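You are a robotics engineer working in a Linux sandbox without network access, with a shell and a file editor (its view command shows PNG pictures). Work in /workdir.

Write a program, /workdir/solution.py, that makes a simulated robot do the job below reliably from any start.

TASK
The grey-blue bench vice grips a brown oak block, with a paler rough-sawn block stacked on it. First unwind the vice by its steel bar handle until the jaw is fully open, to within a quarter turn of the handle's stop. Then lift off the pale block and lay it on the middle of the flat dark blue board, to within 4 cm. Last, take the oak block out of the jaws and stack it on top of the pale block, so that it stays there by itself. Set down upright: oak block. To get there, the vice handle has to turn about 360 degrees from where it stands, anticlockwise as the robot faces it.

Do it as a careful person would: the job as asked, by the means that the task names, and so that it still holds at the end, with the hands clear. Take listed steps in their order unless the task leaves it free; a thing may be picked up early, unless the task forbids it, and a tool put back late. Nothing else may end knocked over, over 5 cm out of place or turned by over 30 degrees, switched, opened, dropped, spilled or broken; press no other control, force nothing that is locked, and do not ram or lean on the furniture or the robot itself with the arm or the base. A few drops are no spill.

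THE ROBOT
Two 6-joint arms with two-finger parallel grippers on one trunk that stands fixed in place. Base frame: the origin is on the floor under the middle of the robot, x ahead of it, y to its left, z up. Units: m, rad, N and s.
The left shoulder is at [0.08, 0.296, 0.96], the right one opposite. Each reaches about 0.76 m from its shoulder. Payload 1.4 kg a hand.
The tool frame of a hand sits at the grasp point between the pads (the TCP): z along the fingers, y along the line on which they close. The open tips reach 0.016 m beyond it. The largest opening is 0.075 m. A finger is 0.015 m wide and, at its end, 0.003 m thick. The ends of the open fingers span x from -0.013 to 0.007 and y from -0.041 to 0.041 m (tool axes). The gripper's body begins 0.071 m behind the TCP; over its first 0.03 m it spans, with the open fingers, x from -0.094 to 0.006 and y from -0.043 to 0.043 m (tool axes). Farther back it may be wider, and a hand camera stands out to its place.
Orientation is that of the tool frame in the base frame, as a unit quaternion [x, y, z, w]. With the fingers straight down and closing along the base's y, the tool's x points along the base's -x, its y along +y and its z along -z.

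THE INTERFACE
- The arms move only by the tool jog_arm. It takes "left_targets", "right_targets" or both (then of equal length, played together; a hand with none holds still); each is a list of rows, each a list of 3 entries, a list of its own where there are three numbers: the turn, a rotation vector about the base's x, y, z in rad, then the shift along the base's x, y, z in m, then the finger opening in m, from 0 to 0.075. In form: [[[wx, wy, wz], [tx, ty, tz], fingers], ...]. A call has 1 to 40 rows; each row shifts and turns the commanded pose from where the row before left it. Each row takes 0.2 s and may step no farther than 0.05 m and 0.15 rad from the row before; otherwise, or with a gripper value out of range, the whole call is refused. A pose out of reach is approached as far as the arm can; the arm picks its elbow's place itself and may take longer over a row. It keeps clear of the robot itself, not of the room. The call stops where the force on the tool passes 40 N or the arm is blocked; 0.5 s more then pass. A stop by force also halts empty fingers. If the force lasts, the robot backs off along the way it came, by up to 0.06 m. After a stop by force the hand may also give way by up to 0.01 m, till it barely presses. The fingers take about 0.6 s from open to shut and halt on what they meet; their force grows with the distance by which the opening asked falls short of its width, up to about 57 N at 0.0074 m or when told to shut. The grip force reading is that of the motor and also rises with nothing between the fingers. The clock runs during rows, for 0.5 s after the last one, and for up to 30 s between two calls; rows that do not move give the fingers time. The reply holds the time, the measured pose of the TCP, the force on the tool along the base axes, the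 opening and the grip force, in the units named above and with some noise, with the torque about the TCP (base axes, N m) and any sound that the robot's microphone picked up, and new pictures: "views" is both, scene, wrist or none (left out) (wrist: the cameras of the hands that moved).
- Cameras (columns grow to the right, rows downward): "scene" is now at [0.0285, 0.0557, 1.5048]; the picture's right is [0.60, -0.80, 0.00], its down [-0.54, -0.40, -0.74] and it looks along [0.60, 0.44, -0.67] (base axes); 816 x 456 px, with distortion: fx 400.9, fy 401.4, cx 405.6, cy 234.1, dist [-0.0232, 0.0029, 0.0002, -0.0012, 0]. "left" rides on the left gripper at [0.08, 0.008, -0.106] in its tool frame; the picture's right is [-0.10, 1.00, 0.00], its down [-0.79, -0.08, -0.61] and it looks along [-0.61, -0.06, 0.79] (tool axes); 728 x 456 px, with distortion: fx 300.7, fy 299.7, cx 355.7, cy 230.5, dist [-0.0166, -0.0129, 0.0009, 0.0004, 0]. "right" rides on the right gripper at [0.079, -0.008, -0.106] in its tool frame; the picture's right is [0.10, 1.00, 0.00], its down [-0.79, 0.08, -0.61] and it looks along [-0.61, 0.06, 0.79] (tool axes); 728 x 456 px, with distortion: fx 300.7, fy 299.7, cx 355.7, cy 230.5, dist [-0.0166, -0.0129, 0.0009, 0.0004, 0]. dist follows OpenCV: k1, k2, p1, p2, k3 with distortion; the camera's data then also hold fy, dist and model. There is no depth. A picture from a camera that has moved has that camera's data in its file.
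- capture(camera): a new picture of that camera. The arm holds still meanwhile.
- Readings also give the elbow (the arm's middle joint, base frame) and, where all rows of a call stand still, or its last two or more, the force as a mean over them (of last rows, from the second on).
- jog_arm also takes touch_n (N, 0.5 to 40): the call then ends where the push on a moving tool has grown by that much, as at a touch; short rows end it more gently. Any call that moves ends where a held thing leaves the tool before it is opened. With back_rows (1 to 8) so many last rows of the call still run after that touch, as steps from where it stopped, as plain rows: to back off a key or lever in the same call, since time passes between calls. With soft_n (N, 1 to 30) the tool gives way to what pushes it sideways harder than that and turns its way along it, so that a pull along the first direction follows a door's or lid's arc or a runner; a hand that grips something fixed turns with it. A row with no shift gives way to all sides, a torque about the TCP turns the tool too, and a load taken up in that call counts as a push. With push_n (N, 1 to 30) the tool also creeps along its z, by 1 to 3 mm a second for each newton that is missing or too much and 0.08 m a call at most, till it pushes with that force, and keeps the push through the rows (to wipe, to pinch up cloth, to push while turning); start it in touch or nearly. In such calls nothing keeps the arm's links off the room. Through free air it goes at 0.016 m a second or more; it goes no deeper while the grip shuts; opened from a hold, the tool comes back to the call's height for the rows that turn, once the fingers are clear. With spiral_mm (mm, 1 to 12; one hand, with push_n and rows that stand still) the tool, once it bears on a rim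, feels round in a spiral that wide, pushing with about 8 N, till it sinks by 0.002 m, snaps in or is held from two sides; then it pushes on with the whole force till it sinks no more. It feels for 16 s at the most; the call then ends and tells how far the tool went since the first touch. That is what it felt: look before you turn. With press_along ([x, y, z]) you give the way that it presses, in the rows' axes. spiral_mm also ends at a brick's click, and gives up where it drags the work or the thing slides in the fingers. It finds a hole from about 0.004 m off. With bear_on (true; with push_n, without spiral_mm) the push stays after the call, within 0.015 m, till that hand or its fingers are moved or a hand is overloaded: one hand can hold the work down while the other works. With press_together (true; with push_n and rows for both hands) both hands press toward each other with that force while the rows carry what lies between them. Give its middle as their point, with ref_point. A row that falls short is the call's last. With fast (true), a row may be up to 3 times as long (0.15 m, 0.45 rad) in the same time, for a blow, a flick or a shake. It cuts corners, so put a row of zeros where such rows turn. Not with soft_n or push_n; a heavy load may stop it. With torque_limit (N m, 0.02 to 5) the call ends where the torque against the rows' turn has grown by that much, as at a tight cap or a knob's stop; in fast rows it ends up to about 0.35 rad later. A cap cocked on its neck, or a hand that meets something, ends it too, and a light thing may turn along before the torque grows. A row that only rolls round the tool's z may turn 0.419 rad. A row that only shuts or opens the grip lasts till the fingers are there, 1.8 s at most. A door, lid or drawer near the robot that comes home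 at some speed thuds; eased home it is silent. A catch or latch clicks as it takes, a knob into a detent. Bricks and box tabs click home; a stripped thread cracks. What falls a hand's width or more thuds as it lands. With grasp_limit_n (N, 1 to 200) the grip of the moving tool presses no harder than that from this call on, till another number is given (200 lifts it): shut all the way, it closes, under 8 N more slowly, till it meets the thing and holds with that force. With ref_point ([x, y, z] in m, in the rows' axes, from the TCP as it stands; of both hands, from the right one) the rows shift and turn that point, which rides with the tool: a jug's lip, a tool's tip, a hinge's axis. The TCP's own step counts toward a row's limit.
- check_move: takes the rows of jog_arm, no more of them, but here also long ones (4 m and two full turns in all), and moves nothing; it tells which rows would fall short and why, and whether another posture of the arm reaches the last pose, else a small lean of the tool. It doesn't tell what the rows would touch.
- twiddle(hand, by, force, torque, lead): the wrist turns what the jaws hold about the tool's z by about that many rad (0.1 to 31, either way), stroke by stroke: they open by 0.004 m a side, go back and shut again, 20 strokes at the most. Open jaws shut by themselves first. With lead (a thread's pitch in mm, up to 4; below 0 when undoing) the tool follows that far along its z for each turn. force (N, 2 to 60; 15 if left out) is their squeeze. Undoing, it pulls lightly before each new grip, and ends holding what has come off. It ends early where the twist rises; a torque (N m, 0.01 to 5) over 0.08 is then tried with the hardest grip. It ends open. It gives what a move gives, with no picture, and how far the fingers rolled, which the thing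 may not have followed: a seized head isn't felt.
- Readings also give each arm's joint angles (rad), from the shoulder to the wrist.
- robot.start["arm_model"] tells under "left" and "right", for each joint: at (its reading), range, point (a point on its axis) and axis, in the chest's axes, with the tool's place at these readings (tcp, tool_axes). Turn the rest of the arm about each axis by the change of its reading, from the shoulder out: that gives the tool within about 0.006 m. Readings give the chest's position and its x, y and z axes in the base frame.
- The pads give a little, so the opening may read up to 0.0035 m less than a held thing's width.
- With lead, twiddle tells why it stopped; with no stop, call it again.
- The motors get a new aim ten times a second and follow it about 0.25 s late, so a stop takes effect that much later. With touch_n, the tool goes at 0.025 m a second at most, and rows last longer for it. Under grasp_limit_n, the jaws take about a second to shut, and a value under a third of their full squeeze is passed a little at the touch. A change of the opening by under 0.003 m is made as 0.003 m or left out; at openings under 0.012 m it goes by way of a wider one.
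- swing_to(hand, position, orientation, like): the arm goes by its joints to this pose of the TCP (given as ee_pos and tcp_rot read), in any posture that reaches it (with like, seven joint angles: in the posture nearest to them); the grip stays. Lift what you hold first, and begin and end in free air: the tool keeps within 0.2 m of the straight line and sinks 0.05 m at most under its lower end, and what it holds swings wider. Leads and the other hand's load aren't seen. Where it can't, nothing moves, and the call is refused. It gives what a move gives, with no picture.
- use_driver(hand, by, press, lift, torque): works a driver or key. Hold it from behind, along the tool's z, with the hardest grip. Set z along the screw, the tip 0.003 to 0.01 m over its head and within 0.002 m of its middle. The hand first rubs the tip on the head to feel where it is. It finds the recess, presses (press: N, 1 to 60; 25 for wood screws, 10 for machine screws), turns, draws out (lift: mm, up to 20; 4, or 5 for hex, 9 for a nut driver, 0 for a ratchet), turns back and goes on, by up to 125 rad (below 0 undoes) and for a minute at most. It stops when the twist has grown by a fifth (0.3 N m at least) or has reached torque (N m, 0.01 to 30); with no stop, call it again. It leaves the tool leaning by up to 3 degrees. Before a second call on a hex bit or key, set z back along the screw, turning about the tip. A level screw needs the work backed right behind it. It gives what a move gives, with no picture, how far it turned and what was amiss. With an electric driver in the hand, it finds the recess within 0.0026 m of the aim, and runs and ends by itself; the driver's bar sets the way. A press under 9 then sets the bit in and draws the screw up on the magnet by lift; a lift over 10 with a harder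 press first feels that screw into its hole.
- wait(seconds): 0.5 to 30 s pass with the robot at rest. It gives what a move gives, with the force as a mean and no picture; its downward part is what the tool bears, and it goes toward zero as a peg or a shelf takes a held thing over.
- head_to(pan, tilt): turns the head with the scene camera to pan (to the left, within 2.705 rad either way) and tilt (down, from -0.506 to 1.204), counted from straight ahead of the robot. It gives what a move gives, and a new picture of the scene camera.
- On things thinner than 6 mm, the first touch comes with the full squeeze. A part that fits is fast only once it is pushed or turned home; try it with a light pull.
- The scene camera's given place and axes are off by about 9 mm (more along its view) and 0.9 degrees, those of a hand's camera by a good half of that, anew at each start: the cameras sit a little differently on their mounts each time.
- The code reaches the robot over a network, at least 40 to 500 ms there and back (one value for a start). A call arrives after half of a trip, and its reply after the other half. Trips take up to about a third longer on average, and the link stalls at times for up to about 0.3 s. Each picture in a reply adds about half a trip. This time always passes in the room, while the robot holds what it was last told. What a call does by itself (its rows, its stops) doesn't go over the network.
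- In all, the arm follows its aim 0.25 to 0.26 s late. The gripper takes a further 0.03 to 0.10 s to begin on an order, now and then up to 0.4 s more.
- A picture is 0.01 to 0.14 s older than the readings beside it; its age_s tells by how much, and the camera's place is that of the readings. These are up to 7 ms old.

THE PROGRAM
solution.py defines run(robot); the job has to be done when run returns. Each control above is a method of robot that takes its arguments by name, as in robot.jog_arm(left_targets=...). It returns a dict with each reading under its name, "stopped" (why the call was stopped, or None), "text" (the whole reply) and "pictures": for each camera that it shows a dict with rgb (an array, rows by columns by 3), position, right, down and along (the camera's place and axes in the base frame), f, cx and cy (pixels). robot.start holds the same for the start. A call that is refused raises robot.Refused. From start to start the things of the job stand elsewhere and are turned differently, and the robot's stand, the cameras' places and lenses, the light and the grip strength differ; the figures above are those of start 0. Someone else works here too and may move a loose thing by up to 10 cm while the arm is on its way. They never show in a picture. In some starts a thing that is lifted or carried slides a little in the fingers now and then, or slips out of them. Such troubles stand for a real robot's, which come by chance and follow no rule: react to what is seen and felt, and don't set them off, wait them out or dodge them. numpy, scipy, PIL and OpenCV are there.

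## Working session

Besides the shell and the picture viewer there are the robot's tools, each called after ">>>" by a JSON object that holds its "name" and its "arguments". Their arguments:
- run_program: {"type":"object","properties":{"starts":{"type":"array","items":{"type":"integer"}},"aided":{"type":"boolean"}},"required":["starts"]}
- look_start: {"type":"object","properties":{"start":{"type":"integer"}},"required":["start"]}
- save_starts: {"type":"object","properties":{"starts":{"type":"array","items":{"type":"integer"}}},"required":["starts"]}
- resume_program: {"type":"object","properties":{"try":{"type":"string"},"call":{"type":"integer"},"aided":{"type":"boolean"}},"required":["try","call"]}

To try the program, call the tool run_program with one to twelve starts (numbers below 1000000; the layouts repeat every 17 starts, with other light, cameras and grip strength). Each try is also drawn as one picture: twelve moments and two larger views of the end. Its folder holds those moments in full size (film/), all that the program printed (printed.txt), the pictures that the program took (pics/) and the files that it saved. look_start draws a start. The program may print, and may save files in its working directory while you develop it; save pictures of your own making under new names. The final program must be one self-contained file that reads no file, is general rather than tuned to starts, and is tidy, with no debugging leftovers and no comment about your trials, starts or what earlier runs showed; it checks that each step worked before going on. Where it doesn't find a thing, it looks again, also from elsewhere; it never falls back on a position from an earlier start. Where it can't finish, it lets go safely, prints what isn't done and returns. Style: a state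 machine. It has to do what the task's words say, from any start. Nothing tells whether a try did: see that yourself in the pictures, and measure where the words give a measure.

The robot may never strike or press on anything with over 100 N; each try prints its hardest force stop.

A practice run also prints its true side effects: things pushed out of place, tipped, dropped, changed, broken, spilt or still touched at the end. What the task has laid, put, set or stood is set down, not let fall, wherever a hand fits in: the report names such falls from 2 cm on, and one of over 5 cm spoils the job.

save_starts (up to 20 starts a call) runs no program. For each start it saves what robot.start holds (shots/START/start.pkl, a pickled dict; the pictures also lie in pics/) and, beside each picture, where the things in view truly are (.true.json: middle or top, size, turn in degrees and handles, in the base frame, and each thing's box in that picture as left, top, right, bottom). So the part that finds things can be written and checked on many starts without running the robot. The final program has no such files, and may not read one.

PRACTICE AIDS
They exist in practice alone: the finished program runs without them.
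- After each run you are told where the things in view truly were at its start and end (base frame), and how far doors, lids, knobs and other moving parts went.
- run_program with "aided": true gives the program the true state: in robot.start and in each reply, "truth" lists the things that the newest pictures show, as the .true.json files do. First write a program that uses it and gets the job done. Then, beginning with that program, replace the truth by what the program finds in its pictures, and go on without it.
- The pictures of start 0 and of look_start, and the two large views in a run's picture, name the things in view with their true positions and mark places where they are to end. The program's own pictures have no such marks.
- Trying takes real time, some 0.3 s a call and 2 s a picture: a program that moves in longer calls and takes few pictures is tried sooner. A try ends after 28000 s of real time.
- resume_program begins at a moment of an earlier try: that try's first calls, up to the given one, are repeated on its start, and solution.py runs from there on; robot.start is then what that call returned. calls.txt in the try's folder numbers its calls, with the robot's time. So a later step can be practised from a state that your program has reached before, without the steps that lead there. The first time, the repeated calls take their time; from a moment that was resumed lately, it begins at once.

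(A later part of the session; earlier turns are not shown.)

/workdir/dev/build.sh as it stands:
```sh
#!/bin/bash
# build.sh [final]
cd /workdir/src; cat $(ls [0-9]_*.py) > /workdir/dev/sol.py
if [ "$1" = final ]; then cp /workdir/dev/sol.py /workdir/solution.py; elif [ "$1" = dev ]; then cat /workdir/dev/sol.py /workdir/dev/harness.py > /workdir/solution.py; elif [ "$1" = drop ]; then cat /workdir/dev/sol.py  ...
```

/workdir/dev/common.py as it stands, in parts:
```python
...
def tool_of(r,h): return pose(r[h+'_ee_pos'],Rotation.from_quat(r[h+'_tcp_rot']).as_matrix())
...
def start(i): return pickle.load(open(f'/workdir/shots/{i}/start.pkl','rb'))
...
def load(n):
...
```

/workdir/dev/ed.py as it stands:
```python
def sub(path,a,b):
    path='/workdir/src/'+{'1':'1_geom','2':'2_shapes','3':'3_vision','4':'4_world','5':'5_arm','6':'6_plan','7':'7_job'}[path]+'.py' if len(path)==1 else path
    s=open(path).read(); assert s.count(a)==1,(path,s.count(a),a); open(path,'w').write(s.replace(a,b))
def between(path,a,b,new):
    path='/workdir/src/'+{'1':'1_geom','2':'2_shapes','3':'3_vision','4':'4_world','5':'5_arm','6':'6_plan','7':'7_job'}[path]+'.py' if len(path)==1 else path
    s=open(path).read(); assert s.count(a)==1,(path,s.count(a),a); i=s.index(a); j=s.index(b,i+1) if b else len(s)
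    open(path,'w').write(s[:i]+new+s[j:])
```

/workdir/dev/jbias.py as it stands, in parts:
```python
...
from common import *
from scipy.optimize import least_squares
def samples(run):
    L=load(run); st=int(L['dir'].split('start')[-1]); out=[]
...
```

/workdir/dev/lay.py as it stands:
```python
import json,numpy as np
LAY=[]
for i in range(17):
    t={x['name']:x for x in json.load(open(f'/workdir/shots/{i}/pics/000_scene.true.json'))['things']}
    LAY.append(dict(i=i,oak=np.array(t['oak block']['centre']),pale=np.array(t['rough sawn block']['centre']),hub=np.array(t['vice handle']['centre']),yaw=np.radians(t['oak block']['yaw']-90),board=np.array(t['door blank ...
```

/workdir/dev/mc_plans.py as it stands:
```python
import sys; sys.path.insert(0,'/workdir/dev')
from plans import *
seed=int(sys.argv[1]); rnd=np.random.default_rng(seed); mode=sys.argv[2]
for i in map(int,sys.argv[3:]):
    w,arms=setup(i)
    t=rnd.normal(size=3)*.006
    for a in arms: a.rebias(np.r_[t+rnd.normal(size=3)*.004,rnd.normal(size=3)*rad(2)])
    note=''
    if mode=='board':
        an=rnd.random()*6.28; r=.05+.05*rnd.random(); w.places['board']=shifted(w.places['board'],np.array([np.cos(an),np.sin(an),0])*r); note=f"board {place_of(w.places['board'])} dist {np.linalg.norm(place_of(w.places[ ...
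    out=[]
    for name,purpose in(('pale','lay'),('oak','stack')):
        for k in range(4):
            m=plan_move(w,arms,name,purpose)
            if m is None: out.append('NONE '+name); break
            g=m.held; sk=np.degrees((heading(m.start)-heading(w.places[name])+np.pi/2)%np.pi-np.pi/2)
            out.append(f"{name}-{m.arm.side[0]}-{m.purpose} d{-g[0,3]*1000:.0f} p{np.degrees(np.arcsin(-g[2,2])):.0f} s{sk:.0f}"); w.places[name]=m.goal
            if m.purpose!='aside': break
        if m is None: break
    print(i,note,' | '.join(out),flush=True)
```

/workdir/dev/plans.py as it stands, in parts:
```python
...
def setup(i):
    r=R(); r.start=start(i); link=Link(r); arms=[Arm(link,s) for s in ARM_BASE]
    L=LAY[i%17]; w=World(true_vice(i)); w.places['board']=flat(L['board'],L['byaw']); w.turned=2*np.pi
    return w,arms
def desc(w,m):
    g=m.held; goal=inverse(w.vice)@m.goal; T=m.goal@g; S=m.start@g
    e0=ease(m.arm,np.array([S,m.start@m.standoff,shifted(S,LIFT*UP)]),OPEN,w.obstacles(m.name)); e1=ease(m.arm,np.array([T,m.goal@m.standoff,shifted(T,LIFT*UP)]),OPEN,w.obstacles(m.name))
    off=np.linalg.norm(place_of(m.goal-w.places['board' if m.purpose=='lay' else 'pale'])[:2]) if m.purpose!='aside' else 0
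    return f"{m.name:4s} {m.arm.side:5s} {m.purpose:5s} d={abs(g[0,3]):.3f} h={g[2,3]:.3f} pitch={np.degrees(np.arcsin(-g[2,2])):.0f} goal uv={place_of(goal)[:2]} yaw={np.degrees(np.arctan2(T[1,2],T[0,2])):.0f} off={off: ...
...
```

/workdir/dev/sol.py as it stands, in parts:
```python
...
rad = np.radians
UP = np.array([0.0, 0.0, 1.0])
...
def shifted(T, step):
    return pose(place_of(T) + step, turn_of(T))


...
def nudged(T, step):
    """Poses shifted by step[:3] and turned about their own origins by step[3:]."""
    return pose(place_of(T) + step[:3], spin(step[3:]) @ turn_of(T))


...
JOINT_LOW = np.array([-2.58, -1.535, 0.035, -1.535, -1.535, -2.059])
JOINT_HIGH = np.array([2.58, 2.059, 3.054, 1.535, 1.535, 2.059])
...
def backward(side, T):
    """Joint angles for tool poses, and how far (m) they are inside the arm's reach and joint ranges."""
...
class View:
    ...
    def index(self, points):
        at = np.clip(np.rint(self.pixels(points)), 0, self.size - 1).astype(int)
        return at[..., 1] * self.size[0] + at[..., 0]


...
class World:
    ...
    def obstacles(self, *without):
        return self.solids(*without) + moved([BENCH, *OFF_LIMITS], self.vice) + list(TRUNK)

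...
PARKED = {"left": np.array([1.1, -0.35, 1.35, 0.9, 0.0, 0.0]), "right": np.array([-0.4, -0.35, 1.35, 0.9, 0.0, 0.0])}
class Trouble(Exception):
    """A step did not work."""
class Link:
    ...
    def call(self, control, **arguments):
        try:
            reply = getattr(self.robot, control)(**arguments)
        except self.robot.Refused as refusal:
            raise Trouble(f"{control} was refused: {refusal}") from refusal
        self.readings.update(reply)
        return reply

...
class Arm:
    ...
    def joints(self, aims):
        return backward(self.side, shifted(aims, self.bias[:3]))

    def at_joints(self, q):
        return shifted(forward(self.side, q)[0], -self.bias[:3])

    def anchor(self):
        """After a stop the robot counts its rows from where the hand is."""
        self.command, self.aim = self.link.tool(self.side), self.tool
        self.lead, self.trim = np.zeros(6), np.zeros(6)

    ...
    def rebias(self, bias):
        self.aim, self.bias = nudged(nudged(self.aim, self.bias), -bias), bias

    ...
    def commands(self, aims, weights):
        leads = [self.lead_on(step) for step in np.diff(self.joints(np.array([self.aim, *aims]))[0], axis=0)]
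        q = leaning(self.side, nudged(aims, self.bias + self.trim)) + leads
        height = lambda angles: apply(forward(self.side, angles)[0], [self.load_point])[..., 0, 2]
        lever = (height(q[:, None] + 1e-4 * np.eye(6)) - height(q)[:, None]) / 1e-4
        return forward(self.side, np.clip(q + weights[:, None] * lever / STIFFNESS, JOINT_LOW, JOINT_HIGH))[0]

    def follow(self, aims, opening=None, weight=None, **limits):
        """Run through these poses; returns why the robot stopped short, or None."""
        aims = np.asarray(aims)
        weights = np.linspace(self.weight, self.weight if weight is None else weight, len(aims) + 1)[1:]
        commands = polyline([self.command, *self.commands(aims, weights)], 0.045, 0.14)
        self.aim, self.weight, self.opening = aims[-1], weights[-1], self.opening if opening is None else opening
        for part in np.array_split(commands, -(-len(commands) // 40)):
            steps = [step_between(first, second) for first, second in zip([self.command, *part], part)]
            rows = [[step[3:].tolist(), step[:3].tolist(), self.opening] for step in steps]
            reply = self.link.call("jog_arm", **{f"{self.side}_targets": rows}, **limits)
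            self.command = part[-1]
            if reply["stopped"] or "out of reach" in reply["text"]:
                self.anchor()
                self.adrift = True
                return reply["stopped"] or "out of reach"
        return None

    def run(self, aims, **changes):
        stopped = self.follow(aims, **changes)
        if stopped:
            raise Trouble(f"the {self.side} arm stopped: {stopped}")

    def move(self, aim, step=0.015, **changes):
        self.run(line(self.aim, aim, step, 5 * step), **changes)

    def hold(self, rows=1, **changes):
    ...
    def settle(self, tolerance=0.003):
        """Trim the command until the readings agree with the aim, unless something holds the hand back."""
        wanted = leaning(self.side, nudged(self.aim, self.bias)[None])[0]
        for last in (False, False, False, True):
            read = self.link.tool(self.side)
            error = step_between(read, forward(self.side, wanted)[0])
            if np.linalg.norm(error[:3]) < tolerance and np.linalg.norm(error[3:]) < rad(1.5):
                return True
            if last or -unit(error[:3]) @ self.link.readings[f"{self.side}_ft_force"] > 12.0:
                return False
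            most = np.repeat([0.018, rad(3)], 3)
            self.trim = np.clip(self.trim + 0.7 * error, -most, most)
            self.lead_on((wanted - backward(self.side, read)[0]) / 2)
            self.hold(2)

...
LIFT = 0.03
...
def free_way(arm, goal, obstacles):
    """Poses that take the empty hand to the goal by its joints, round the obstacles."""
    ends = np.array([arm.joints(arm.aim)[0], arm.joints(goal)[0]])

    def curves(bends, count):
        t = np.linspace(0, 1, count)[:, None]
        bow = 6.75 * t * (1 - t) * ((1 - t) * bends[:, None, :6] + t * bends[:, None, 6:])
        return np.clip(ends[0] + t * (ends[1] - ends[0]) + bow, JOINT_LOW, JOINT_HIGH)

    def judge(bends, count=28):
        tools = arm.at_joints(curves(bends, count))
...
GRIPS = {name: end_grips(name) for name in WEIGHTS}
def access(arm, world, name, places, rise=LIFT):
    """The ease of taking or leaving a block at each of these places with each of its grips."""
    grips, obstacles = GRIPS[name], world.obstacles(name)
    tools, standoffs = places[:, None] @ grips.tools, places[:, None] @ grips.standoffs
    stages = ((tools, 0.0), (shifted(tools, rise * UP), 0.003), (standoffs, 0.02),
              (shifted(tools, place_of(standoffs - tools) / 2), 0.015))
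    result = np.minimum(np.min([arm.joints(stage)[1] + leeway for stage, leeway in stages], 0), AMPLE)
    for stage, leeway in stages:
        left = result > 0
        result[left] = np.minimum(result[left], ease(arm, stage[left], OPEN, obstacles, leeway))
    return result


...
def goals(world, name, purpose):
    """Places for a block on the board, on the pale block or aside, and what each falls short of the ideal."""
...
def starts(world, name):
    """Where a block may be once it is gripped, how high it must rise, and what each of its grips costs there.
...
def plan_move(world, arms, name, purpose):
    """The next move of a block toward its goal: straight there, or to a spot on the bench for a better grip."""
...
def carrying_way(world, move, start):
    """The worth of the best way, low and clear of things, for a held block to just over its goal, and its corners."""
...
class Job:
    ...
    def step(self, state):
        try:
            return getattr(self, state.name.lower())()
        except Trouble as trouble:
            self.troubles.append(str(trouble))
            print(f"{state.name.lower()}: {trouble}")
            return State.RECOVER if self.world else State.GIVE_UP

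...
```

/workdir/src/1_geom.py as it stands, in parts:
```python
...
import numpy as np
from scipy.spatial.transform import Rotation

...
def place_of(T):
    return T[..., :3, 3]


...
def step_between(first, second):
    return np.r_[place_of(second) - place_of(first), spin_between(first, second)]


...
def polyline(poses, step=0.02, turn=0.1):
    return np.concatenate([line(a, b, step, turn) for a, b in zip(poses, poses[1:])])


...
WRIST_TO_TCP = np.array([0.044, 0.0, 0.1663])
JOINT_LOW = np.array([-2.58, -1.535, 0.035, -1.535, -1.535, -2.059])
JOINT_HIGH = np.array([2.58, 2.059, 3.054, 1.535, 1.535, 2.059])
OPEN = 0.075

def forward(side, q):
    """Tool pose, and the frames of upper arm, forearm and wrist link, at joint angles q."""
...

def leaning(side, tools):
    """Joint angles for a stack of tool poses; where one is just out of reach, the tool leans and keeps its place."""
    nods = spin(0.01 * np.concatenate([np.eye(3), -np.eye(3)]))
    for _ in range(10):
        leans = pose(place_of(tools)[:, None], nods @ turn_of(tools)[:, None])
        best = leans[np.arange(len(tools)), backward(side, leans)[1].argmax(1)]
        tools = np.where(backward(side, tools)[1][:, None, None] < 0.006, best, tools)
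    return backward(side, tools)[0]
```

```bash
cd /workdir && python - <<'E'
import sys; sys.path.insert(0,'dev')
from common import *
print([ (j['range']) for j in start(0)['arm_model']['left']['joints']] if 'joints' in start(0)['arm_model']['left'] else start(0)['arm_model']['left'])
for run in ('10_40','9_23'):
    L=load(run); cmd=None
    for k,(c,a,r) in enumerate(L['calls']):
        if c!='jog_arm' or 'left_targets' not in a: continue
        if cmd is None: cmd=tool_of(L['views'][0]['readings'],'left')
        qs=[]
        for w,t,f in a['left_targets']: cmd=nudged(cmd,np.r_[t,w]); qs.append(backward('left',cmd)[0])
        qs=np.array(qs)
        q=np.array(r['left_joint angles'])
        oor='out of reach' in r['text']
        if abs(q[4])>1.35 or oor: print(run,k+1,'cmd',qs[-1],'max5',np.abs(qs[:,4]).max().round(3),'read',q,'OOR' if oor else '')
        if r['stopped'] or oor: cmd=tool_of(r,'left')
E
```

```text
{'at': [0.19094, 0.13282, 0.0, 2.07153, 0.93393, 1.56399, 0.19234], 'range': [[-2.58309, 3.01942], [-1.53589, 2.05949], [0.0, 0.0], [0.03491, 3.05433], [-1.53589, 1.53589], [0.03491, 3.10669], [-2.05949, 2.05949]], 'point': [[0.06, 0.3, -0.0409], [0.0796, 0.2962, 0.0], [0.0796, 0.2962, 0.0], [0.114, 0.2895, 0.2617], [0.3427, 0.2453, 0.165], [0.3817, 0.2378, 0.0911], [0.343, 0.245, 0.0557]], 'axis': [[0.0, 0.0, -1.0], [0.1898, 0.9818, 0.0], [0.0, 0.0, 0.0], [0.1898, 0.9818, 0.0], [0.1898, 0.9818, 0.0], [0.9818, -0.1898, 0.0033], [-0.0019, 0.0073, 1.0]], 'slides': [False, False, False, False, False, False, False], 'tcp': [0.2993, 0.244, -0.0754], 'tool_axes': [[-1.0, -0.0013, -0.0019], [-0.0013, 1.0, -0.0073], [0.0019, -0.0073, -1.0]]}
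10_40 10 cmd [-0.885  0.642  2.275 -1.371 -0.865 -1.851] max5 0.964 read [ 0.892  0.621  0.     2.297 -1.389  2.445  1.84 ] 
10_40 11 cmd [-0.891  0.62   2.298 -1.389 -0.874 -1.84 ] max5 0.874 read [ 0.894  0.62   0.     2.299 -1.389  2.449  1.838] 
10_40 12 cmd [-0.891  0.62   2.298 -1.389 -0.874 -1.84 ] max5 0.874 read [ 0.894  0.62   0.     2.299 -1.389  2.449  1.838] 
10_40 13 cmd [-1.013  0.564  2.428 -1.482 -1.    -1.827] max5 1.0 read [ 1.009  0.585  0.     2.424 -1.489  2.566  1.827] 
10_40 19 cmd [-0.891  0.629  2.295 -1.377 -0.861 -1.858] max5 0.959 read [ 0.895  0.613  0.     2.309 -1.401  2.419  1.815] 
10_40 20 cmd [-0.896  0.614  2.309 -1.404 -0.848 -1.816] max5 0.848 read [ 0.901  0.613  0.     2.309 -1.405  2.419  1.812] 
10_40 21 cmd [-0.896  0.614  2.309 -1.404 -0.848 -1.816] max5 0.848 read [ 0.899  0.613  0.     2.311 -1.408  2.419  1.812] 
10_40 22 cmd [-1.017  0.56   2.442 -1.502 -0.973 -1.801] max5 0.973 read [ 1.018  0.565  0.     2.445 -1.489  2.545  1.812] 
10_40 77 cmd [0.009 0.987 0.698 0.798 1.506 1.008] max5 1.516 read [-0.009  1.11   0.     0.953 -1.203  0.051  0.684] OOR
10_40 80 cmd [ 0.15   1.355  0.602 -1.596  1.497 -1.665] max5 1.515 read [-0.14   1.204  0.     0.852 -1.517  0.063  1.464] 
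10_40 125 cmd [ 0.     1.164  0.864 -1.37   1.507 -0.857] max5 1.507 read [ 0.     1.091  0.     0.944 -1.354  0.063  0.798] 
10_40 127 cmd [0.008 0.933 0.821 0.617 1.502 0.883] max5 1.509 read [ 0.     1.059  0.     1.028 -1.196  0.054  0.627] OOR
10_40 130 cmd [ 0.143  1.288  0.7   -1.582  1.494 -1.64 ] max5 1.529 read [-0.136  1.187  0.     0.822 -1.56   0.068  1.546] 
9_23 10 cmd [-0.898  0.649  2.276 -1.388 -0.881 -1.855] max5 0.977 read [ 0.901  0.625  0.     2.297 -1.391  2.478  1.85 ] 
9_23 11 cmd [-0.901  0.624  2.297 -1.391 -0.907 -1.848] max5 0.907 read [ 0.904  0.623  0.     2.297 -1.391  2.482  1.848] 
9_23 12 cmd [-0.901  0.624  2.297 -1.391 -0.907 -1.848] max5 0.907 read [ 0.906  0.623  0.     2.297 -1.391  2.484  1.848] 
9_23 13 cmd [-1.023  0.566  2.429 -1.485 -1.031 -1.834] max5 1.031 read [ 1.019  0.585  0.     2.421 -1.482  2.599  1.84 ] 
9_23 19 cmd [-0.902  0.645  2.294 -1.405 -0.874 -1.864] max5 0.97 read [ 0.911  0.62   0.     2.311 -1.41   2.464  1.831] 
9_23 20 cmd [-0.911  0.62   2.312 -1.411 -0.894 -1.833] max5 0.894 read [ 0.913  0.618  0.     2.311 -1.41   2.468  1.827] 
9_23 21 cmd [-0.911  0.62   2.312 -1.411 -0.894 -1.833] max5 0.894 read [ 0.913  0.618  0.     2.313 -1.412  2.468  1.827] 
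9_23 22 cmd [-1.033  0.564  2.443 -1.508 -1.019 -1.818] max5 1.019 read [ 1.031  0.572  0.     2.442 -1.489  2.585  1.831] 
9_23 60 cmd [0.005 1.036 0.587 0.973 1.47  1.093] max5 1.508 read [ 0.016  0.874  0.     1.084 -0.213  0.051 -0.166] OOR
9_23 63 cmd [0.119 1.244 0.24  1.554 1.471 2.082] max5 1.528 read [-0.056  0.836  0.     1.143 -0.101  0.042 -0.283] OOR
```

```bash
cd /workdir && cat > /tmp/q5.py <<'E'
import sys; sys.path.insert(0,'/workdir/dev')
from plans import *
import sol
lim=float(sys.argv[1]); sol.JOINT_HIGH[4]=lim; sol.JOINT_LOW[4]=-lim
for i in map(int,sys.argv[2:]):
    w,arms=setup(i); print('layout',i)
    for name,purpose in(('pale','lay'),('oak','stack')):
        for k in range(3):
            m=plan_move(w,arms,name,purpose)
            if m is None: print('   NONE',name); break
            s=desc(w,m); wo,P=carrying_way(w,m,shifted(m.start,LIFT*UP))
            q=m.arm.joints(np.array([m.start@m.standoff,m.start@m.held,*(p@m.held for p in P),m.goal@m.held,m.goal@m.standoff]))[0]
            print('  ',s,f'way {wo*1000:.1f} q5 {np.abs(q[:,4]).max():.2f}',flush=True); w.places[name]=m.goal
            if m.purpose!='aside': break
E
(python /tmp/q5.py 1.535 0 1 3 4 5 6 7 8 > /tmp/a.txt & python /tmp/q5.py 1.535 9 10 11 12 13 14 15 16 > /tmp/b.txt; wait; cat /tmp/a.txt /tmp/b.txt; python /tmp/q5.py 1.3 6)
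```

```text
layout 0
   pale right aside d=0.045 h=0.004 pitch=20 goal uv=[0.   0.27] yaw=75 off=0.000 ease [20. 20. 20.] [20. 20. 20.] way -1.1 q5 0.25
   pale left  lay   d=0.000 h=0.004 pitch=45 goal uv=[0.227 0.135] yaw=0 off=0.000 ease [20. 20. 20.] [20. 20. 20.] way 0.0 q5 0.79
   oak  left  stack d=0.053 h=0.004 pitch=45 goal uv=[0.227 0.135] yaw=0 off=0.000 ease [19. 20. 20.] [20. 20. 20.] way -3.4 q5 0.58
layout 1
   pale right aside d=0.045 h=0.004 pitch=20 goal uv=[-0.    0.24] yaw=75 off=0.000 ease [20. 20. 20.] [20. 20. 20.] way -0.7 q5 0.41
   pale left  lay   d=0.000 h=0.011 pitch=40 goal uv=[0.295 0.218] yaw=12 off=0.000 ease [20.  0. 20.] [20. 20. 20.] way 0.0 q5 0.87
   oak  left  stack d=0.053 h=0.004 pitch=45 goal uv=[0.295 0.218] yaw=12 off=0.000 ease [19. 20. 20.] [20. 20. 20.] way -3.4 q5 0.52
layout 3
   pale right aside d=0.072 h=0.011 pitch=5 goal uv=[0.   0.21] yaw=15 off=0.000 ease [12. 20. 18.] [20. 20. 20.] way -0.7 q5 0.81
   pale left  lay   d=0.000 h=0.011 pitch=40 goal uv=[0.189 0.284] yaw=18 off=0.000 ease [20. 20. 20.] [20. 20. 20.] way 0.0 q5 0.44
   oak  left  stack d=0.053 h=0.025 pitch=20 goal uv=[0.189 0.284] yaw=18 off=0.000 ease [20. 20. 20.] [20. 20. 20.] way -4.1 q5 0.68
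layout 4
   pale right aside d=0.056 h=0.011 pitch=10 goal uv=[0.   0.15] yaw=30 off=0.000 ease [14. 20. 11.] [20. 20. 20.] way -1.4 q5 0.58
   pale left  lay   d=0.045 h=0.004 pitch=35 goal uv=[0.184 0.194] yaw=0 off=0.000 ease [20. 20. 20.] [20. 20. 20.] way 0.0 q5 0.88
   oak  left  stack d=0.053 h=0.004 pitch=20 goal uv=[0.184 0.194] yaw=0 off=0.000 ease [15. 20. 20.] [20. 20. 20.] way -4.1 q5 0.54
layout 5
   pale right aside d=0.045 h=0.004 pitch=20 goal uv=[-0.    0.18] yaw=45 off=0.000 ease [20. 20. 20.] [20. 20. 20.] way -0.7 q5 0.25
   pale left  lay   d=0.025 h=0.004 pitch=35 goal uv=[0.321 0.171] yaw=12 off=0.000 ease [20. 20. 20.] [20. 20. 20.] way 0.0 q5 0.95
   oak  left  stack d=0.053 h=0.004 pitch=35 goal uv=[0.321 0.171] yaw=12 off=0.000 ease [16. 20. 20.] [20. 20. 20.] way -3.4 q5 0.66
layout 6
   pale left  lay   d=0.072 h=0.004 pitch=30 goal uv=[0.193 0.241] yaw=-6 off=0.020 ease [20. 20. 13.] [ 9. 20.  5.] way -4.5 q5 0.67
   oak  left  stack d=0.053 h=0.025 pitch=5 goal uv=[0.193 0.241] yaw=-6 off=0.000 ease [12.  9. 20.] [20. 20. 20.] way -4.8 q5 1.46
layout 7
   pale left  lay   d=0.025 h=0.004 pitch=40 goal uv=[0.311 0.211] yaw=24 off=0.000 ease [20. 10. 20.] [20. 20. 20.] way -0.7 q5 0.81
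   oak  left  stack d=0.053 h=0.004 pitch=40 goal uv=[0.311 0.211] yaw=24 off=0.000 ease [18. 20. 20.] [20. 20. 20.] way -3.4 q5 0.82
layout 8
   pale right aside d=0.056 h=0.011 pitch=10 goal uv=[0.   0.18] yaw=45 off=0.000 ease [14. 20. 17.] [20. 20. 20.] way -0.7 q5 0.25
   pale left  lay   d=0.000 h=0.004 pitch=35 goal uv=[0.255 0.267] yaw=18 off=0.000 ease [20. 20. 20.] [20. 20. 20.] way 0.0 q5 0.89
   oak  left  stack d=0.053 h=0.004 pitch=40 goal uv=[0.255 0.267] yaw=18 off=0.000 ease [18. 20. 20.] [20. 20. 20.] way -4.1 q5 0.59
layout 9
   pale left  lay   d=0.025 h=0.004 pitch=35 goal uv=[0.322 0.146] yaw=12 off=0.000 ease [20. 20. 20.] [20. 20. 20.] way -0.7 q5 0.91
   oak  left  stack d=0.053 h=0.004 pitch=35 goal uv=[0.322 0.146] yaw=12 off=0.000 ease [16. 20. 20.] [20. 20. 18.] way -3.4 q5 0.91
layout 10
   pale right aside d=0.045 h=0.011 pitch=15 goal uv=[-0.    0.27] yaw=60 off=0.000 ease [20. 20. 20.] [20. 20. 20.] way -0.7 q5 0.37
   pale left  lay   d=0.045 h=0.004 pitch=35 goal uv=[0.285 0.194] yaw=12 off=0.000 ease [20.  3. 20.] [20. 20. 20.] way 0.0 q5 0.96
   oak  left  stack d=0.053 h=0.004 pitch=35 goal uv=[0.285 0.194] yaw=12 off=0.000 ease [16. 20. 20.] [20. 20. 16.] way -3.4 q5 0.53
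layout 11
   pale right aside d=0.056 h=0.011 pitch=10 goal uv=[-0.    0.15] yaw=30 off=0.000 ease [14. 20. 17.] [20. 20. 20.] way -1.0 q5 0.49
   pale left  lay   d=0.000 h=0.011 pitch=40 goal uv=[0.178 0.214] yaw=0 off=0.000 ease [20. 20. 20.] [20. 20. 20.] way 0.0 q5 0.64
   oak  left  stack d=0.053 h=0.004 pitch=40 goal uv=[0.178 0.214] yaw=0 off=0.000 ease [18. 20. 20.] [20. 20. 20.] way -4.1 q5 0.59
layout 12
   pale left  lay   d=0.000 h=0.004 pitch=45 goal uv=[0.32  0.141] yaw=24 off=0.000 ease [20. 12. 20.] [20. 20. 19.] way -0.7 q5 0.71
   oak  left  stack d=0.053 h=0.004 pitch=45 goal uv=[0.32  0.141] yaw=24 off=0.000 ease [19. 20. 20.] [20. 20. 20.] way -3.4 q5 0.76
layout 13
   pale left  lay   d=0.045 h=0.004 pitch=35 goal uv=[0.202 0.257] yaw=12 off=0.000 ease [20. 14. 19.] [20. 20. 20.] way -0.3 q5 0.89
   oak  left  stack d=0.053 h=0.004 pitch=45 goal uv=[0.202 0.257] yaw=12 off=0.000 ease [19. 20. 20.] [20. 20. 20.] way -3.4 q5 0.70
layout 14
   pale left  aside d=0.045 h=0.004 pitch=20 goal uv=[0.   0.18] yaw=45 off=0.000 ease [20.  9. 20.] [20. 20. 20.] way -0.7 q5 1.21
   pale left  lay   d=0.000 h=0.011 pitch=35 goal uv=[0.277 0.212] yaw=42 off=0.000 ease [20. 20. 20.] [20. 20. 20.] way 0.0 q5 0.83
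   oak  left  stack d=0.053 h=0.004 pitch=40 goal uv=[0.277 0.212] yaw=42 off=0.000 ease [18. 20. 20.] [20. 20. 20.] way -3.4 q5 0.71
layout 15
   pale right aside d=0.056 h=0.011 pitch=10 goal uv=[0.   0.24] yaw=45 off=0.000 ease [14. 20. 11.] [20. 20. 20.] way -1.1 q5 0.58
   pale left  lay   d=0.045 h=0.004 pitch=35 goal uv=[0.234 0.216] yaw=6 off=0.000 ease [20. 20. 20.] [20. 20. 20.] way 0.0 q5 0.96
   oak  left  stack d=0.053 h=0.004 pitch=20 goal uv=[0.234 0.216] yaw=6 off=0.000 ease [15. 20. 20.] [20. 20. 20.] way -4.1 q5 0.54
layout 16
   pale left  aside d=0.045 h=0.004 pitch=20 goal uv=[0.   0.18] yaw=45 off=0.000 ease [20.  9. 20.] [20. 20. 20.] way -0.7 q5 1.21
   pale left  lay   d=0.025 h=0.004 pitch=35 goal uv=[0.272 0.108] yaw=12 off=0.000 ease [20. 20. 20.] [20. 20. 19.] way 0.0 q5 0.88
   oak  left  stack d=0.053 h=0.004 pitch=35 goal uv=[0.272 0.108] yaw=12 off=0.000 ease [16. 20. 20.] [20. 20. 19.] way -3.4 q5 0.79
layout 6
   pale left  lay   d=0.072 h=0.004 pitch=30 goal uv=[0.193 0.241] yaw=-6 off=0.020 ease [20. 20. 13.] [ 9. 20.  5.] way -4.5 q5 0.67
   NONE oak
```

```bash
cd /workdir && cat > /tmp/q6.py <<'E'
import sys; sys.path.insert(0,'/workdir/dev')
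from plans import *
import sol
lim=float(sys.argv[1]); sol.JOINT_HIGH[4]=lim; sol.JOINT_LOW[4]=-lim
w,arms=setup(6)
m=plan_move(w,arms,'pale','lay'); w.places['pale']=m.goal; print(desc(w,m))
G=GRIPS['oak']; froms,rise,costs=starts(w,'oak'); places,_=goals(w,'oak','stack'); spots,_=goals(w,'oak','aside')
T=[]
for a in arms:
    T+= [access(a,w,'oak',froms,rise).max(0),access(a,w,'oak',spots).max(0),access(a,w,'oak',places).max(0)]
for k,g in enumerate(G.tools):
    r=np.array([t[k] for t in T])*1000
    if r[2]>-6 or (g[2,3]<0.01 and -g[0,3]>0.05): print(f"d={-g[0,3]:.3f} h={g[2,3]:.3f} p={np.degrees(np.arcsin(-g[2,2])):.0f}", r.round())
E
python /tmp/q6.py 1.3
```

```text
pale left  lay   d=0.072 h=0.004 pitch=30 goal uv=[0.193 0.241] yaw=-6 off=0.020 ease [20. 20. 13.] [ 9. 20.  5.]
d=0.030 h=0.004 p=-0 [ -11.   20.   -5. -205.   20. -129.]
d=0.030 h=0.004 p=5 [  -4.   20.    6.  -15.   20. -137.]
d=0.030 h=0.004 p=10 [ -29.   20.   17.  -17.   20. -147.]
d=0.030 h=0.004 p=15 [ -18.   20.   20.  -23.   20. -160.]
d=0.030 h=0.004 p=20 [ -35.   20.   11.  -38.   20. -174.]
d=0.030 h=0.016 p=-0 [ -11.   20.    7. -208.   20. -131.]
d=0.030 h=0.016 p=5 [  -4.   20.   18.  -19.   20. -139.]
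d=0.030 h=0.016 p=10 [  -4.   20.   20.  -21.   20. -150.]
d=0.030 h=0.016 p=15 [ -24.   20.   20.  -28.   20. -163.]
d=0.030 h=0.016 p=20 [ -40.   20.    7.  -44.   20. -178.]
d=0.030 h=0.025 p=-0 [ -11.   20.   17. -210.   20. -133.]
d=0.030 h=0.025 p=5 [  -4.   20.   20.  -22.   20. -142.]
d=0.030 h=0.025 p=10 [  -8.   20.   20.  -25.   20. -153.]
d=0.030 h=0.025 p=15 [ -28.   20.   20.  -33.   20. -166.]
d=0.030 h=0.025 p=20 [ -45.   20.    3.  -48.   20. -181.]
d=0.053 h=0.004 p=-0 [ -12.   20.   -5. -206.   20. -111.]
d=0.053 h=0.004 p=5 [  -7.   20.    6.  -19.   20. -119.]
d=0.053 h=0.004 p=10 [   1.   20.   17.  -18.   20. -130.]
d=0.053 h=0.004 p=15 [ -19.   20.   20.  -27.   20. -143.]
d=0.053 h=0.004 p=20 [ -35.   20.   20.  -41.   20. -157.]
d=0.053 h=0.004 p=25 [ -48.   20.   15.  -52.   20. -173.]
d=0.053 h=0.004 p=30 [ -60.   20.   -4.  -62.   20. -190.]
d=0.053 h=0.004 p=35 [ -72.   20.  -24.  -71.   20. -207.]
d=0.053 h=0.004 p=40 [ -82.   20.  -45.  -80.   20. -225.]
d=0.053 h=0.004 p=45 [ -92.   20.  -66.  -88.   20. -244.]
d=0.053 h=0.004 p=50 [-102.   20.  -87.  -97.   20. -262.]
d=0.053 h=0.004 p=60 [-121.   20. -130. -113.   20. -299.]
d=0.053 h=0.004 p=70 [-138.    6. -171. -128.    2. -335.]
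d=0.053 h=0.004 p=80 [-155.  -29. -211. -142.  -30. -370.]
d=0.053 h=0.016 p=-0 [ -12.   20.    7. -209.   20. -113.]
d=0.053 h=0.016 p=5 [  -7.   20.   18.  -23.   20. -122.]
d=0.053 h=0.016 p=10 [  -4.   20.   20.  -22.   20. -133.]
d=0.053 h=0.016 p=15 [ -24.   20.   20.  -33.   20. -146.]
d=0.053 h=0.016 p=20 [ -40.   20.   20.  -46.   20. -161.]
d=0.053 h=0.016 p=25 [ -54.   20.    9.  -58.   20. -177.]
d=0.053 h=0.025 p=-0 [ -12.   20.   17. -211.   20. -115.]
d=0.053 h=0.025 p=5 [  -7.   20.   20.  -26.   20. -124.]
d=0.053 h=0.025 p=10 [  -8.   20.   20.  -26.   20. -135.]
d=0.053 h=0.025 p=15 [ -28.   20.   20.  -37.   20. -149.]
d=0.053 h=0.025 p=20 [ -45.   20.   20.  -51.   20. -164.]
d=0.053 h=0.025 p=25 [ -59.   20.    5.  -62.   20. -180.]
d=0.065 h=0.004 p=-0 [ -15.   20.   -5. -206.   20. -102.]
d=0.065 h=0.004 p=5 [ -10.   20.    6.  -20.   20. -110.]
d=0.065 h=0.004 p=10 [  -2.   20.   17.  -15.   20. -121.]
d=0.065 h=0.004 p=15 [ -20.   20.   20.  -30.   20. -134.]
d=0.065 h=0.004 p=20 [ -35.   20.   20.  -43.   20. -148.]
d=0.065 h=0.004 p=25 [ -48.   20.   20.  -53.   20. -164.]
d=0.065 h=0.004 p=30 [ -60.   20.    6.  -62.   20. -181.]
d=0.065 h=0.004 p=35 [ -70.   20.  -14.  -71.   20. -198.]
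d=0.065 h=0.004 p=40 [ -81.   20.  -34.  -79.   20. -216.]
d=0.065 h=0.004 p=45 [ -90.   20.  -55.  -87.   20. -235.]
d=0.065 h=0.004 p=50 [ -99.   20.  -77.  -95.   20. -253.]
d=0.065 h=0.004 p=60 [-117.   20. -119. -110.   20. -290.]
d=0.065 h=0.004 p=70 [-134.   16. -161. -125.   12. -326.]
d=0.065 h=0.004 p=80 [-150.  -21. -200. -138.  -22. -360.]
d=0.065 h=0.016 p=-0 [ -15.   20.    7. -209.   20. -104.]
d=0.065 h=0.016 p=5 [ -10.   20.   18.  -20.   20. -113.]
d=0.065 h=0.016 p=10 [  -6.   20.   20.  -19.   20. -124.]
d=0.065 h=0.016 p=15 [ -25.   20.   20.  -36.   20. -137.]
d=0.065 h=0.016 p=20 [ -41.   20.   20.  -48.   20. -152.]
d=0.065 h=0.016 p=25 [ -54.   20.   20.  -59.   20. -168.]
d=0.065 h=0.016 p=30 [ -66.   20.    1.  -68.   20. -185.]
d=0.065 h=0.025 p=-0 [ -15.   20.   17. -211.   20. -106.]
d=0.065 h=0.025 p=5 [ -10.   20.   20.  -21.   20. -115.]
d=0.065 h=0.025 p=10 [ -10.   20.   20.  -23.   20. -126.]
d=0.065 h=0.025 p=15 [ -30.   20.   20.  -40.   20. -140.]
d=0.065 h=0.025 p=20 [ -45.   20.   20.  -53.   20. -155.]
d=0.065 h=0.025 p=25 [ -59.   20.   16.  -63.   20. -171.]
d=0.065 h=0.025 p=30 [ -70.   20.   -3.  -73.   20. -188.]
```

```bash
cd /workdir && cp -r src dev/src_010 && cat dev/ed.py && python - <<'E'
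import sys; sys.path.insert(0,'dev')
from ed import *
sub('1','''from scipy.spatial.transform''','''from scipy.optimize import least_squares
from scipy.spatial.transform''')
sub('1','''JOINT_LOW = np.array([-2.58, -1.535, 0.035, -1.535, -1.535, -2.059])
JOINT_HIGH = np.array([2.58, 2.059, 3.054, 1.535, 1.535, 2.059])
''','''JOINT_LOW = np.array([-2.58, -1.535, 0.035, -1.535, -1.47, -2.059])
JOINT_HIGH = np.array([2.58, 2.059, 3.054, 1.535, 1.47, 2.059])
# Within these angles the elbow stays bent and no joint meets its end.
EASY = (JOINT_LOW + (0.04, 0.04, 0.51, 0.04, 0.04, 0.04), JOINT_HIGH - 0.04)
''')
s=open('src/1_geom.py').read(); i=s.index('def leaning')
open('src/1_geom.py','w').write(s[:i]+'''def leaning(side, tool, near=None):
    """Easy joint angles for a tool pose; where it has none, the tool keeps its place and leans, from angles near."""
    q = backward(side, tool)[0]
    if np.array_equal(q, np.clip(q, *EASY)):
        return q
    near, weights = np.clip(q if near is None else near, *EASY), np.repeat([1.0, 0.02], 3)
    miss = lambda angles: np.r_[weights * step_between(forward(side, angles)[0], tool), 0.001 * (angles - near)]
    return least_squares(miss, near, bounds=EASY, method="dogbox", max_nfev=30).x


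''')
sub('5','''    def at_joints(self, q):''','''    def leaned(self, aim):
        return leaning(self.side, shifted(aim, self.bias[:3]))

    def at_joints(self, q):''')
sub('5','''        q = leaning(self.side, nudged(aims, self.bias + self.trim)) + leads
''','''        q = [backward(self.side, self.command)[0]]
        for tool in nudged(aims, self.bias + self.trim):
            q.append(leaning(self.side, tool, q[-1]))
        q = np.array(q[1:]) + leads
''')
between('5','''    def follow(self''','''    def move(self''','''    def follow(self, aims, opening=None, weight=None, **limits):
        """Run through these poses; returns why the robot stopped short, or None."""
        aims = np.asarray(aims)
        weights = np.linspace(self.weight, self.weight if weight is None else weight, len(aims) + 1)[1:]
        commands = polyline([self.command, *self.commands(aims, weights)], 0.045, 0.14)
        self.aim, self.weight, self.opening = aims[-1], weights[-1], self.opening if opening is None else opening
        for part in np.array_split(commands, -(-len(commands) // 40)):
            steps = [step_between(first, second) for first, second in zip([self.command, *part], part)]
            rows = [[step[3:].tolist(), step[:3].tolist(), self.opening] for step in steps]
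            reply = self.link.call("jog_arm", **{f"{self.side}_targets": rows}, **limits)
            self.command = part[-1]
            if reply["stopped"] or "out of reach" in reply["text"]:
                self.anchor()
                self.adrift = True
                if reply["stopped"] or np.linalg.norm(place_of(self.aim - aims[-1])) > 0.025:
                    return reply["stopped"] or "out of reach"
                self.aim = aims[-1]
        return None

    def run(self, aims, **changes):
        stopped = self.follow(aims, **changes)
        if stopped:
            raise Trouble(f"the {self.side} arm stopped: {stopped}")

''')
sub('5','''leaning(self.side, nudged(self.aim, self.bias)[None])[0]''','''leaning(self.side, nudged(self.aim, self.bias), backward(self.side, self.command)[0])''')
sub('6','''np.array([arm.joints(arm.aim)[0], arm.joints(goal)[0]])''','''np.array([arm.leaned(arm.aim), arm.leaned(goal)])''')
sub('6','''(standoffs, 0.02),
              (shifted(tools, place_of(standoffs - tools) / 2), 0.015))''','''(standoffs, 0.016),
              (shifted(tools, place_of(standoffs - tools) / 2), 0.012))''')
E
bash dev/build.sh; tail -5 src/1_geom.py; head -4 src/2_shapes.py; python dev/mc_plans.py 1 none 6 6 6 6 6 6 & python dev/mc_plans.py 2 none 6 6 6 6 6 6; wait
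```

```text
def sub(path,a,b):
    path='/workdir/src/'+{'1':'1_geom','2':'2_shapes','3':'3_vision','4':'4_world','5':'5_arm','6':'6_plan','7':'7_job'}[path]+'.py' if len(path)==1 else path
    s=open(path).read(); assert s.count(a)==1,(path,s.count(a),a); open(path,'w').write(s.replace(a,b))
def between(path,a,b,new):
    path='/workdir/src/'+{'1':'1_geom','2':'2_shapes','3':'3_vision','4':'4_world','5':'5_arm','6':'6_plan','7':'7_job'}[path]+'.py' if len(path)==1 else path
    s=open(path).read(); assert s.count(a)==1,(path,s.count(a),a); i=s.index(a); j=s.index(b,i+1) if b else len(s)
    open(path,'w').write(s[:i]+new+s[j:])
    near, weights = np.clip(q if near is None else near, *EASY), np.repeat([1.0, 0.02], 3)
    miss = lambda angles: np.r_[weights * step_between(forward(side, angles)[0], tool), 0.001 * (angles - near)]
    return least_squares(miss, near, bounds=EASY, method="dogbox", max_nfev=30).x



# ---------------------------------------------------------------- shapes of the things and of the robot

@dataclass(frozen=True)
6  pale-l-lay d72 p30 s0 | oak-l-stack d53 p5 s3
6  pale-l-lay d72 p30 s0 | oak-l-stack d53 p5 s3
6  pale-l-lay d72 p30 s0 | oak-l-stack d53 p5 s3
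6  pale-l-lay d72 p30 s0 | oak-l-stack d53 p5 s3
6  pale-l-lay d72 p25 s0 | oak-l-stack d53 p-0 s3
6  pale-l-lay d64 p25 s0 | oak-l-stack d53 p5 s3
6  pale-l-lay d72 p30 s0 | oak-l-stack d53 p5 s3
6  pale-l-lay d72 p30 s0 | oak-l-stack d53 p5 s3
6  pale-l-lay d72 p30 s0 | oak-l-stack d53 p5 s3
6  pale-l-lay d72 p30 s0 | oak-l-stack d53 p5 s3
6  pale-l-lay d72 p30 s0 | oak-l-stack d53 p5 s3
6  pale-l-lay d72 p30 s0 | oak-l-stack d53 p5 s3
```

```bash
cd /workdir && cat > /tmp/lean.py <<'E'
import sys; sys.path.insert(0,'/workdir/dev')
from plans import *
w,arms=setup(6)
m=plan_move(w,arms,'pale','lay'); w.places['pale']=m.goal
m=plan_move(w,arms,'oak','stack'); a=m.arm; print(desc(w,m))
wo,P=carrying_way(w,m,shifted(m.start,LIFT*UP))
for rb in ([2.8,-4.7,-3.2],[-3,3,-5],[-3,0,3]):
    a.rebias(np.r_[0,0,0,rad(rb)]); a.aim=a.at_joints(PARKED['left']); a.command=a.aim
    way=free_way(a,m.start@m.standoff,w.obstacles())
    aims=np.concatenate([way,polyline([way[-1],m.start@m.standoff,m.start@m.held,*[p@m.held for p in P]],0.016,.07)])
    t=time.time(); C=a.commands(aims,np.zeros(len(aims))); print(rb,len(way),len(aims),time.time()-t)
    q=backward('left',C)[0]
    for k in range(len(way)-6,len(way)+20,2):
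        e=step_between(nudged(aims[k],a.bias),C[k]); print('  ',k,q[k],(e[:3]*1000).round(),np.degrees(e[3:]).round())
    print('  max joint step',np.abs(np.diff(q,axis=0)).max(0))
E
python /tmp/lean.py
```

```text
oak  left  stack d=0.053 h=0.025 pitch=5 goal uv=[0.193 0.241] yaw=-6 off=0.000 ease [12.  1. 18.] [20. 20. 20.]
[2.8, -4.7, -3.2] 29 62 0.07465910911560059
   23 [0.136 0.909 0.542 1.053 1.247 0.992] [ 2. -2. -2.] [-0. -0. -0.]
   25 [0.069 0.967 0.54  1.025 1.321 1.039] [ 1. -2. -2.] [-1. -1.  1.]
   27 [0.013 1.015 0.54  0.999 1.384 1.076] [ 1. -2. -2.] [-1. -1.  2.]
   29 [-0.007  1.046  0.54   0.992  1.436  1.09 ] [ 0.  1. -3.] [-1. -0.  3.]
   31 [-0.067  1.041  0.55   0.864  1.408  0.974] [-0. -1.  3.] [-0. -1.  1.]
   33 [-0.122  1.052  0.559  0.739  1.377  0.859] [-0. -1.  2.] [ 0. -0.  0.]
   35 [-0.149  1.044  0.55   0.662  1.356  0.752] [-0. -1. -0.] [0. 0. 0.]
   37 [-0.148  1.015  0.54   0.601  1.353  0.65 ] [ 0. -1. -5.] [-1.  0.  1.]
   39 [-0.146  0.981  0.54   0.516  1.351  0.536] [ 1. -2. -5.] [-2.  0.  2.]
   41 [-0.118  0.925  0.609  0.461  1.273  0.504] [1. 2. 4.] [ 0. -0.  1.]
   43 [-0.097  0.806  0.873  0.171  1.174  0.36 ] [0. 2. 4.] [-0. -0.  1.]
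   45 [-0.08   0.747  1.01   0.007  1.066  0.272] [0. 2. 4.] [-0. -0.  1.]
   47 [-0.068  0.708  1.1   -0.101  0.951  0.213] [0. 2. 4.] [-0. -0.  1.]
  max joint step [0.054 0.075 0.161 0.17  0.066 0.092]
[-3, 3, -5] 29 62 0.2095193862915039
   23 [0.152 0.94  0.54  0.981 1.334 0.808] [ 2. -2. -2.] [-1. -1.  2.]
   25 [0.083 1.003 0.54  0.927 1.421 0.835] [ 1. -2. -2.] [-2. -1.  2.]
   27 [0.02  1.037 0.54  0.914 1.436 0.873] [ 1. -2. -2.] [ 1. -1.  4.]
   29 [-0.006  1.052  0.54   0.928  1.436  0.895] [ 0.  1. -3.] [ 4. -0.  6.]
   31 [-0.064  1.053  0.55   0.788  1.424  0.774] [-0. -1.  3.] [ 4. -1.  4.]
   33 [-0.114  1.001  0.739  0.41   1.424  0.527] [-0. -1.  2.] [ 3. -0.  2.]
   35 [-0.138  0.981  0.8    0.161  1.424  0.308] [-0. -2. -0.] [1. 0. 2.]
   37 [-0.137  0.993  0.694  0.222  1.424  0.269] [ 1. -2. -4.] [1. 1. 2.]
   39 [-0.137  1.025  0.54   0.306  1.424  0.231] [ 1. -2. -4.] [0. 1. 2.]
   41 [-0.104  0.932  0.714  0.121  1.353  0.138] [1. 2. 4.] [-0. -0.  1.]
   43 [-0.082  0.859  0.854  0.01   1.244  0.086] [0. 2. 4.] [-0. -0.  1.]
   45 [-0.064  0.808  0.946 -0.05   1.132  0.057] [0. 2. 4.] [-0. -0.  1.]
   47 [-0.051  0.769  1.01  -0.087  1.014  0.037] [0. 2. 4.] [-0. -0.  1.]
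  max joint step [0.052 0.08  0.122 0.236 0.066 0.154]
[-3, 0, 3] 29 62 0.01147770881652832
   23 [0.143 0.7   1.015 0.494 1.241 0.579] [ 2. -2. -2.] [-0. -0. -0.]
   25 [0.076 0.753 1.046 0.364 1.328 0.56 ] [ 1. -2. -2.] [-0. -0. -0.]
   27 [0.02  0.792 1.098 0.184 1.397 0.491] [ 1. -2. -2.] [-0. -0. -0.]
   29 [-0.001  0.804  1.177 -0.059  1.436  0.338] [ 0.  1. -3.] [1. 0. 1.]
   31 [-0.061  0.81   1.202 -0.249  1.39   0.192] [-1. -1.  4.] [ 0. -0.  0.]
   33 [-0.116  0.836  1.186 -0.304  1.336  0.143] [-0. -1.  2.] [-0. -0.  0.]
   35 [-0.143  0.845  1.123 -0.255  1.309  0.126] [ 0. -2. -0.] [0. 0. 0.]
   37 [-0.143  0.837  1.039 -0.154  1.309  0.126] [ 1. -2. -4.] [0. 1. 0.]
   39 [-0.143  0.836  0.935 -0.05   1.309  0.126] [ 1. -2. -4.] [0. 1. 0.]
   41 [-0.116  0.763  1.051 -0.152  1.2    0.08 ] [0. 2. 4.] [-0. -0.  1.]
   43 [-0.099  0.72   1.128 -0.206  1.087  0.052] [0. 2. 4.] [-0. -0.  1.]
   45 [-0.086  0.687  1.186 -0.24   0.969  0.032] [0. 2. 4.] [-0. -0.  1.]
   47 [-0.077  0.662  1.226 -0.261  0.848  0.017] [-0.  2.  4.] [-0. -0.  1.]
  max joint step [0.049 0.053 0.068 0.144 0.068 0.108]
```

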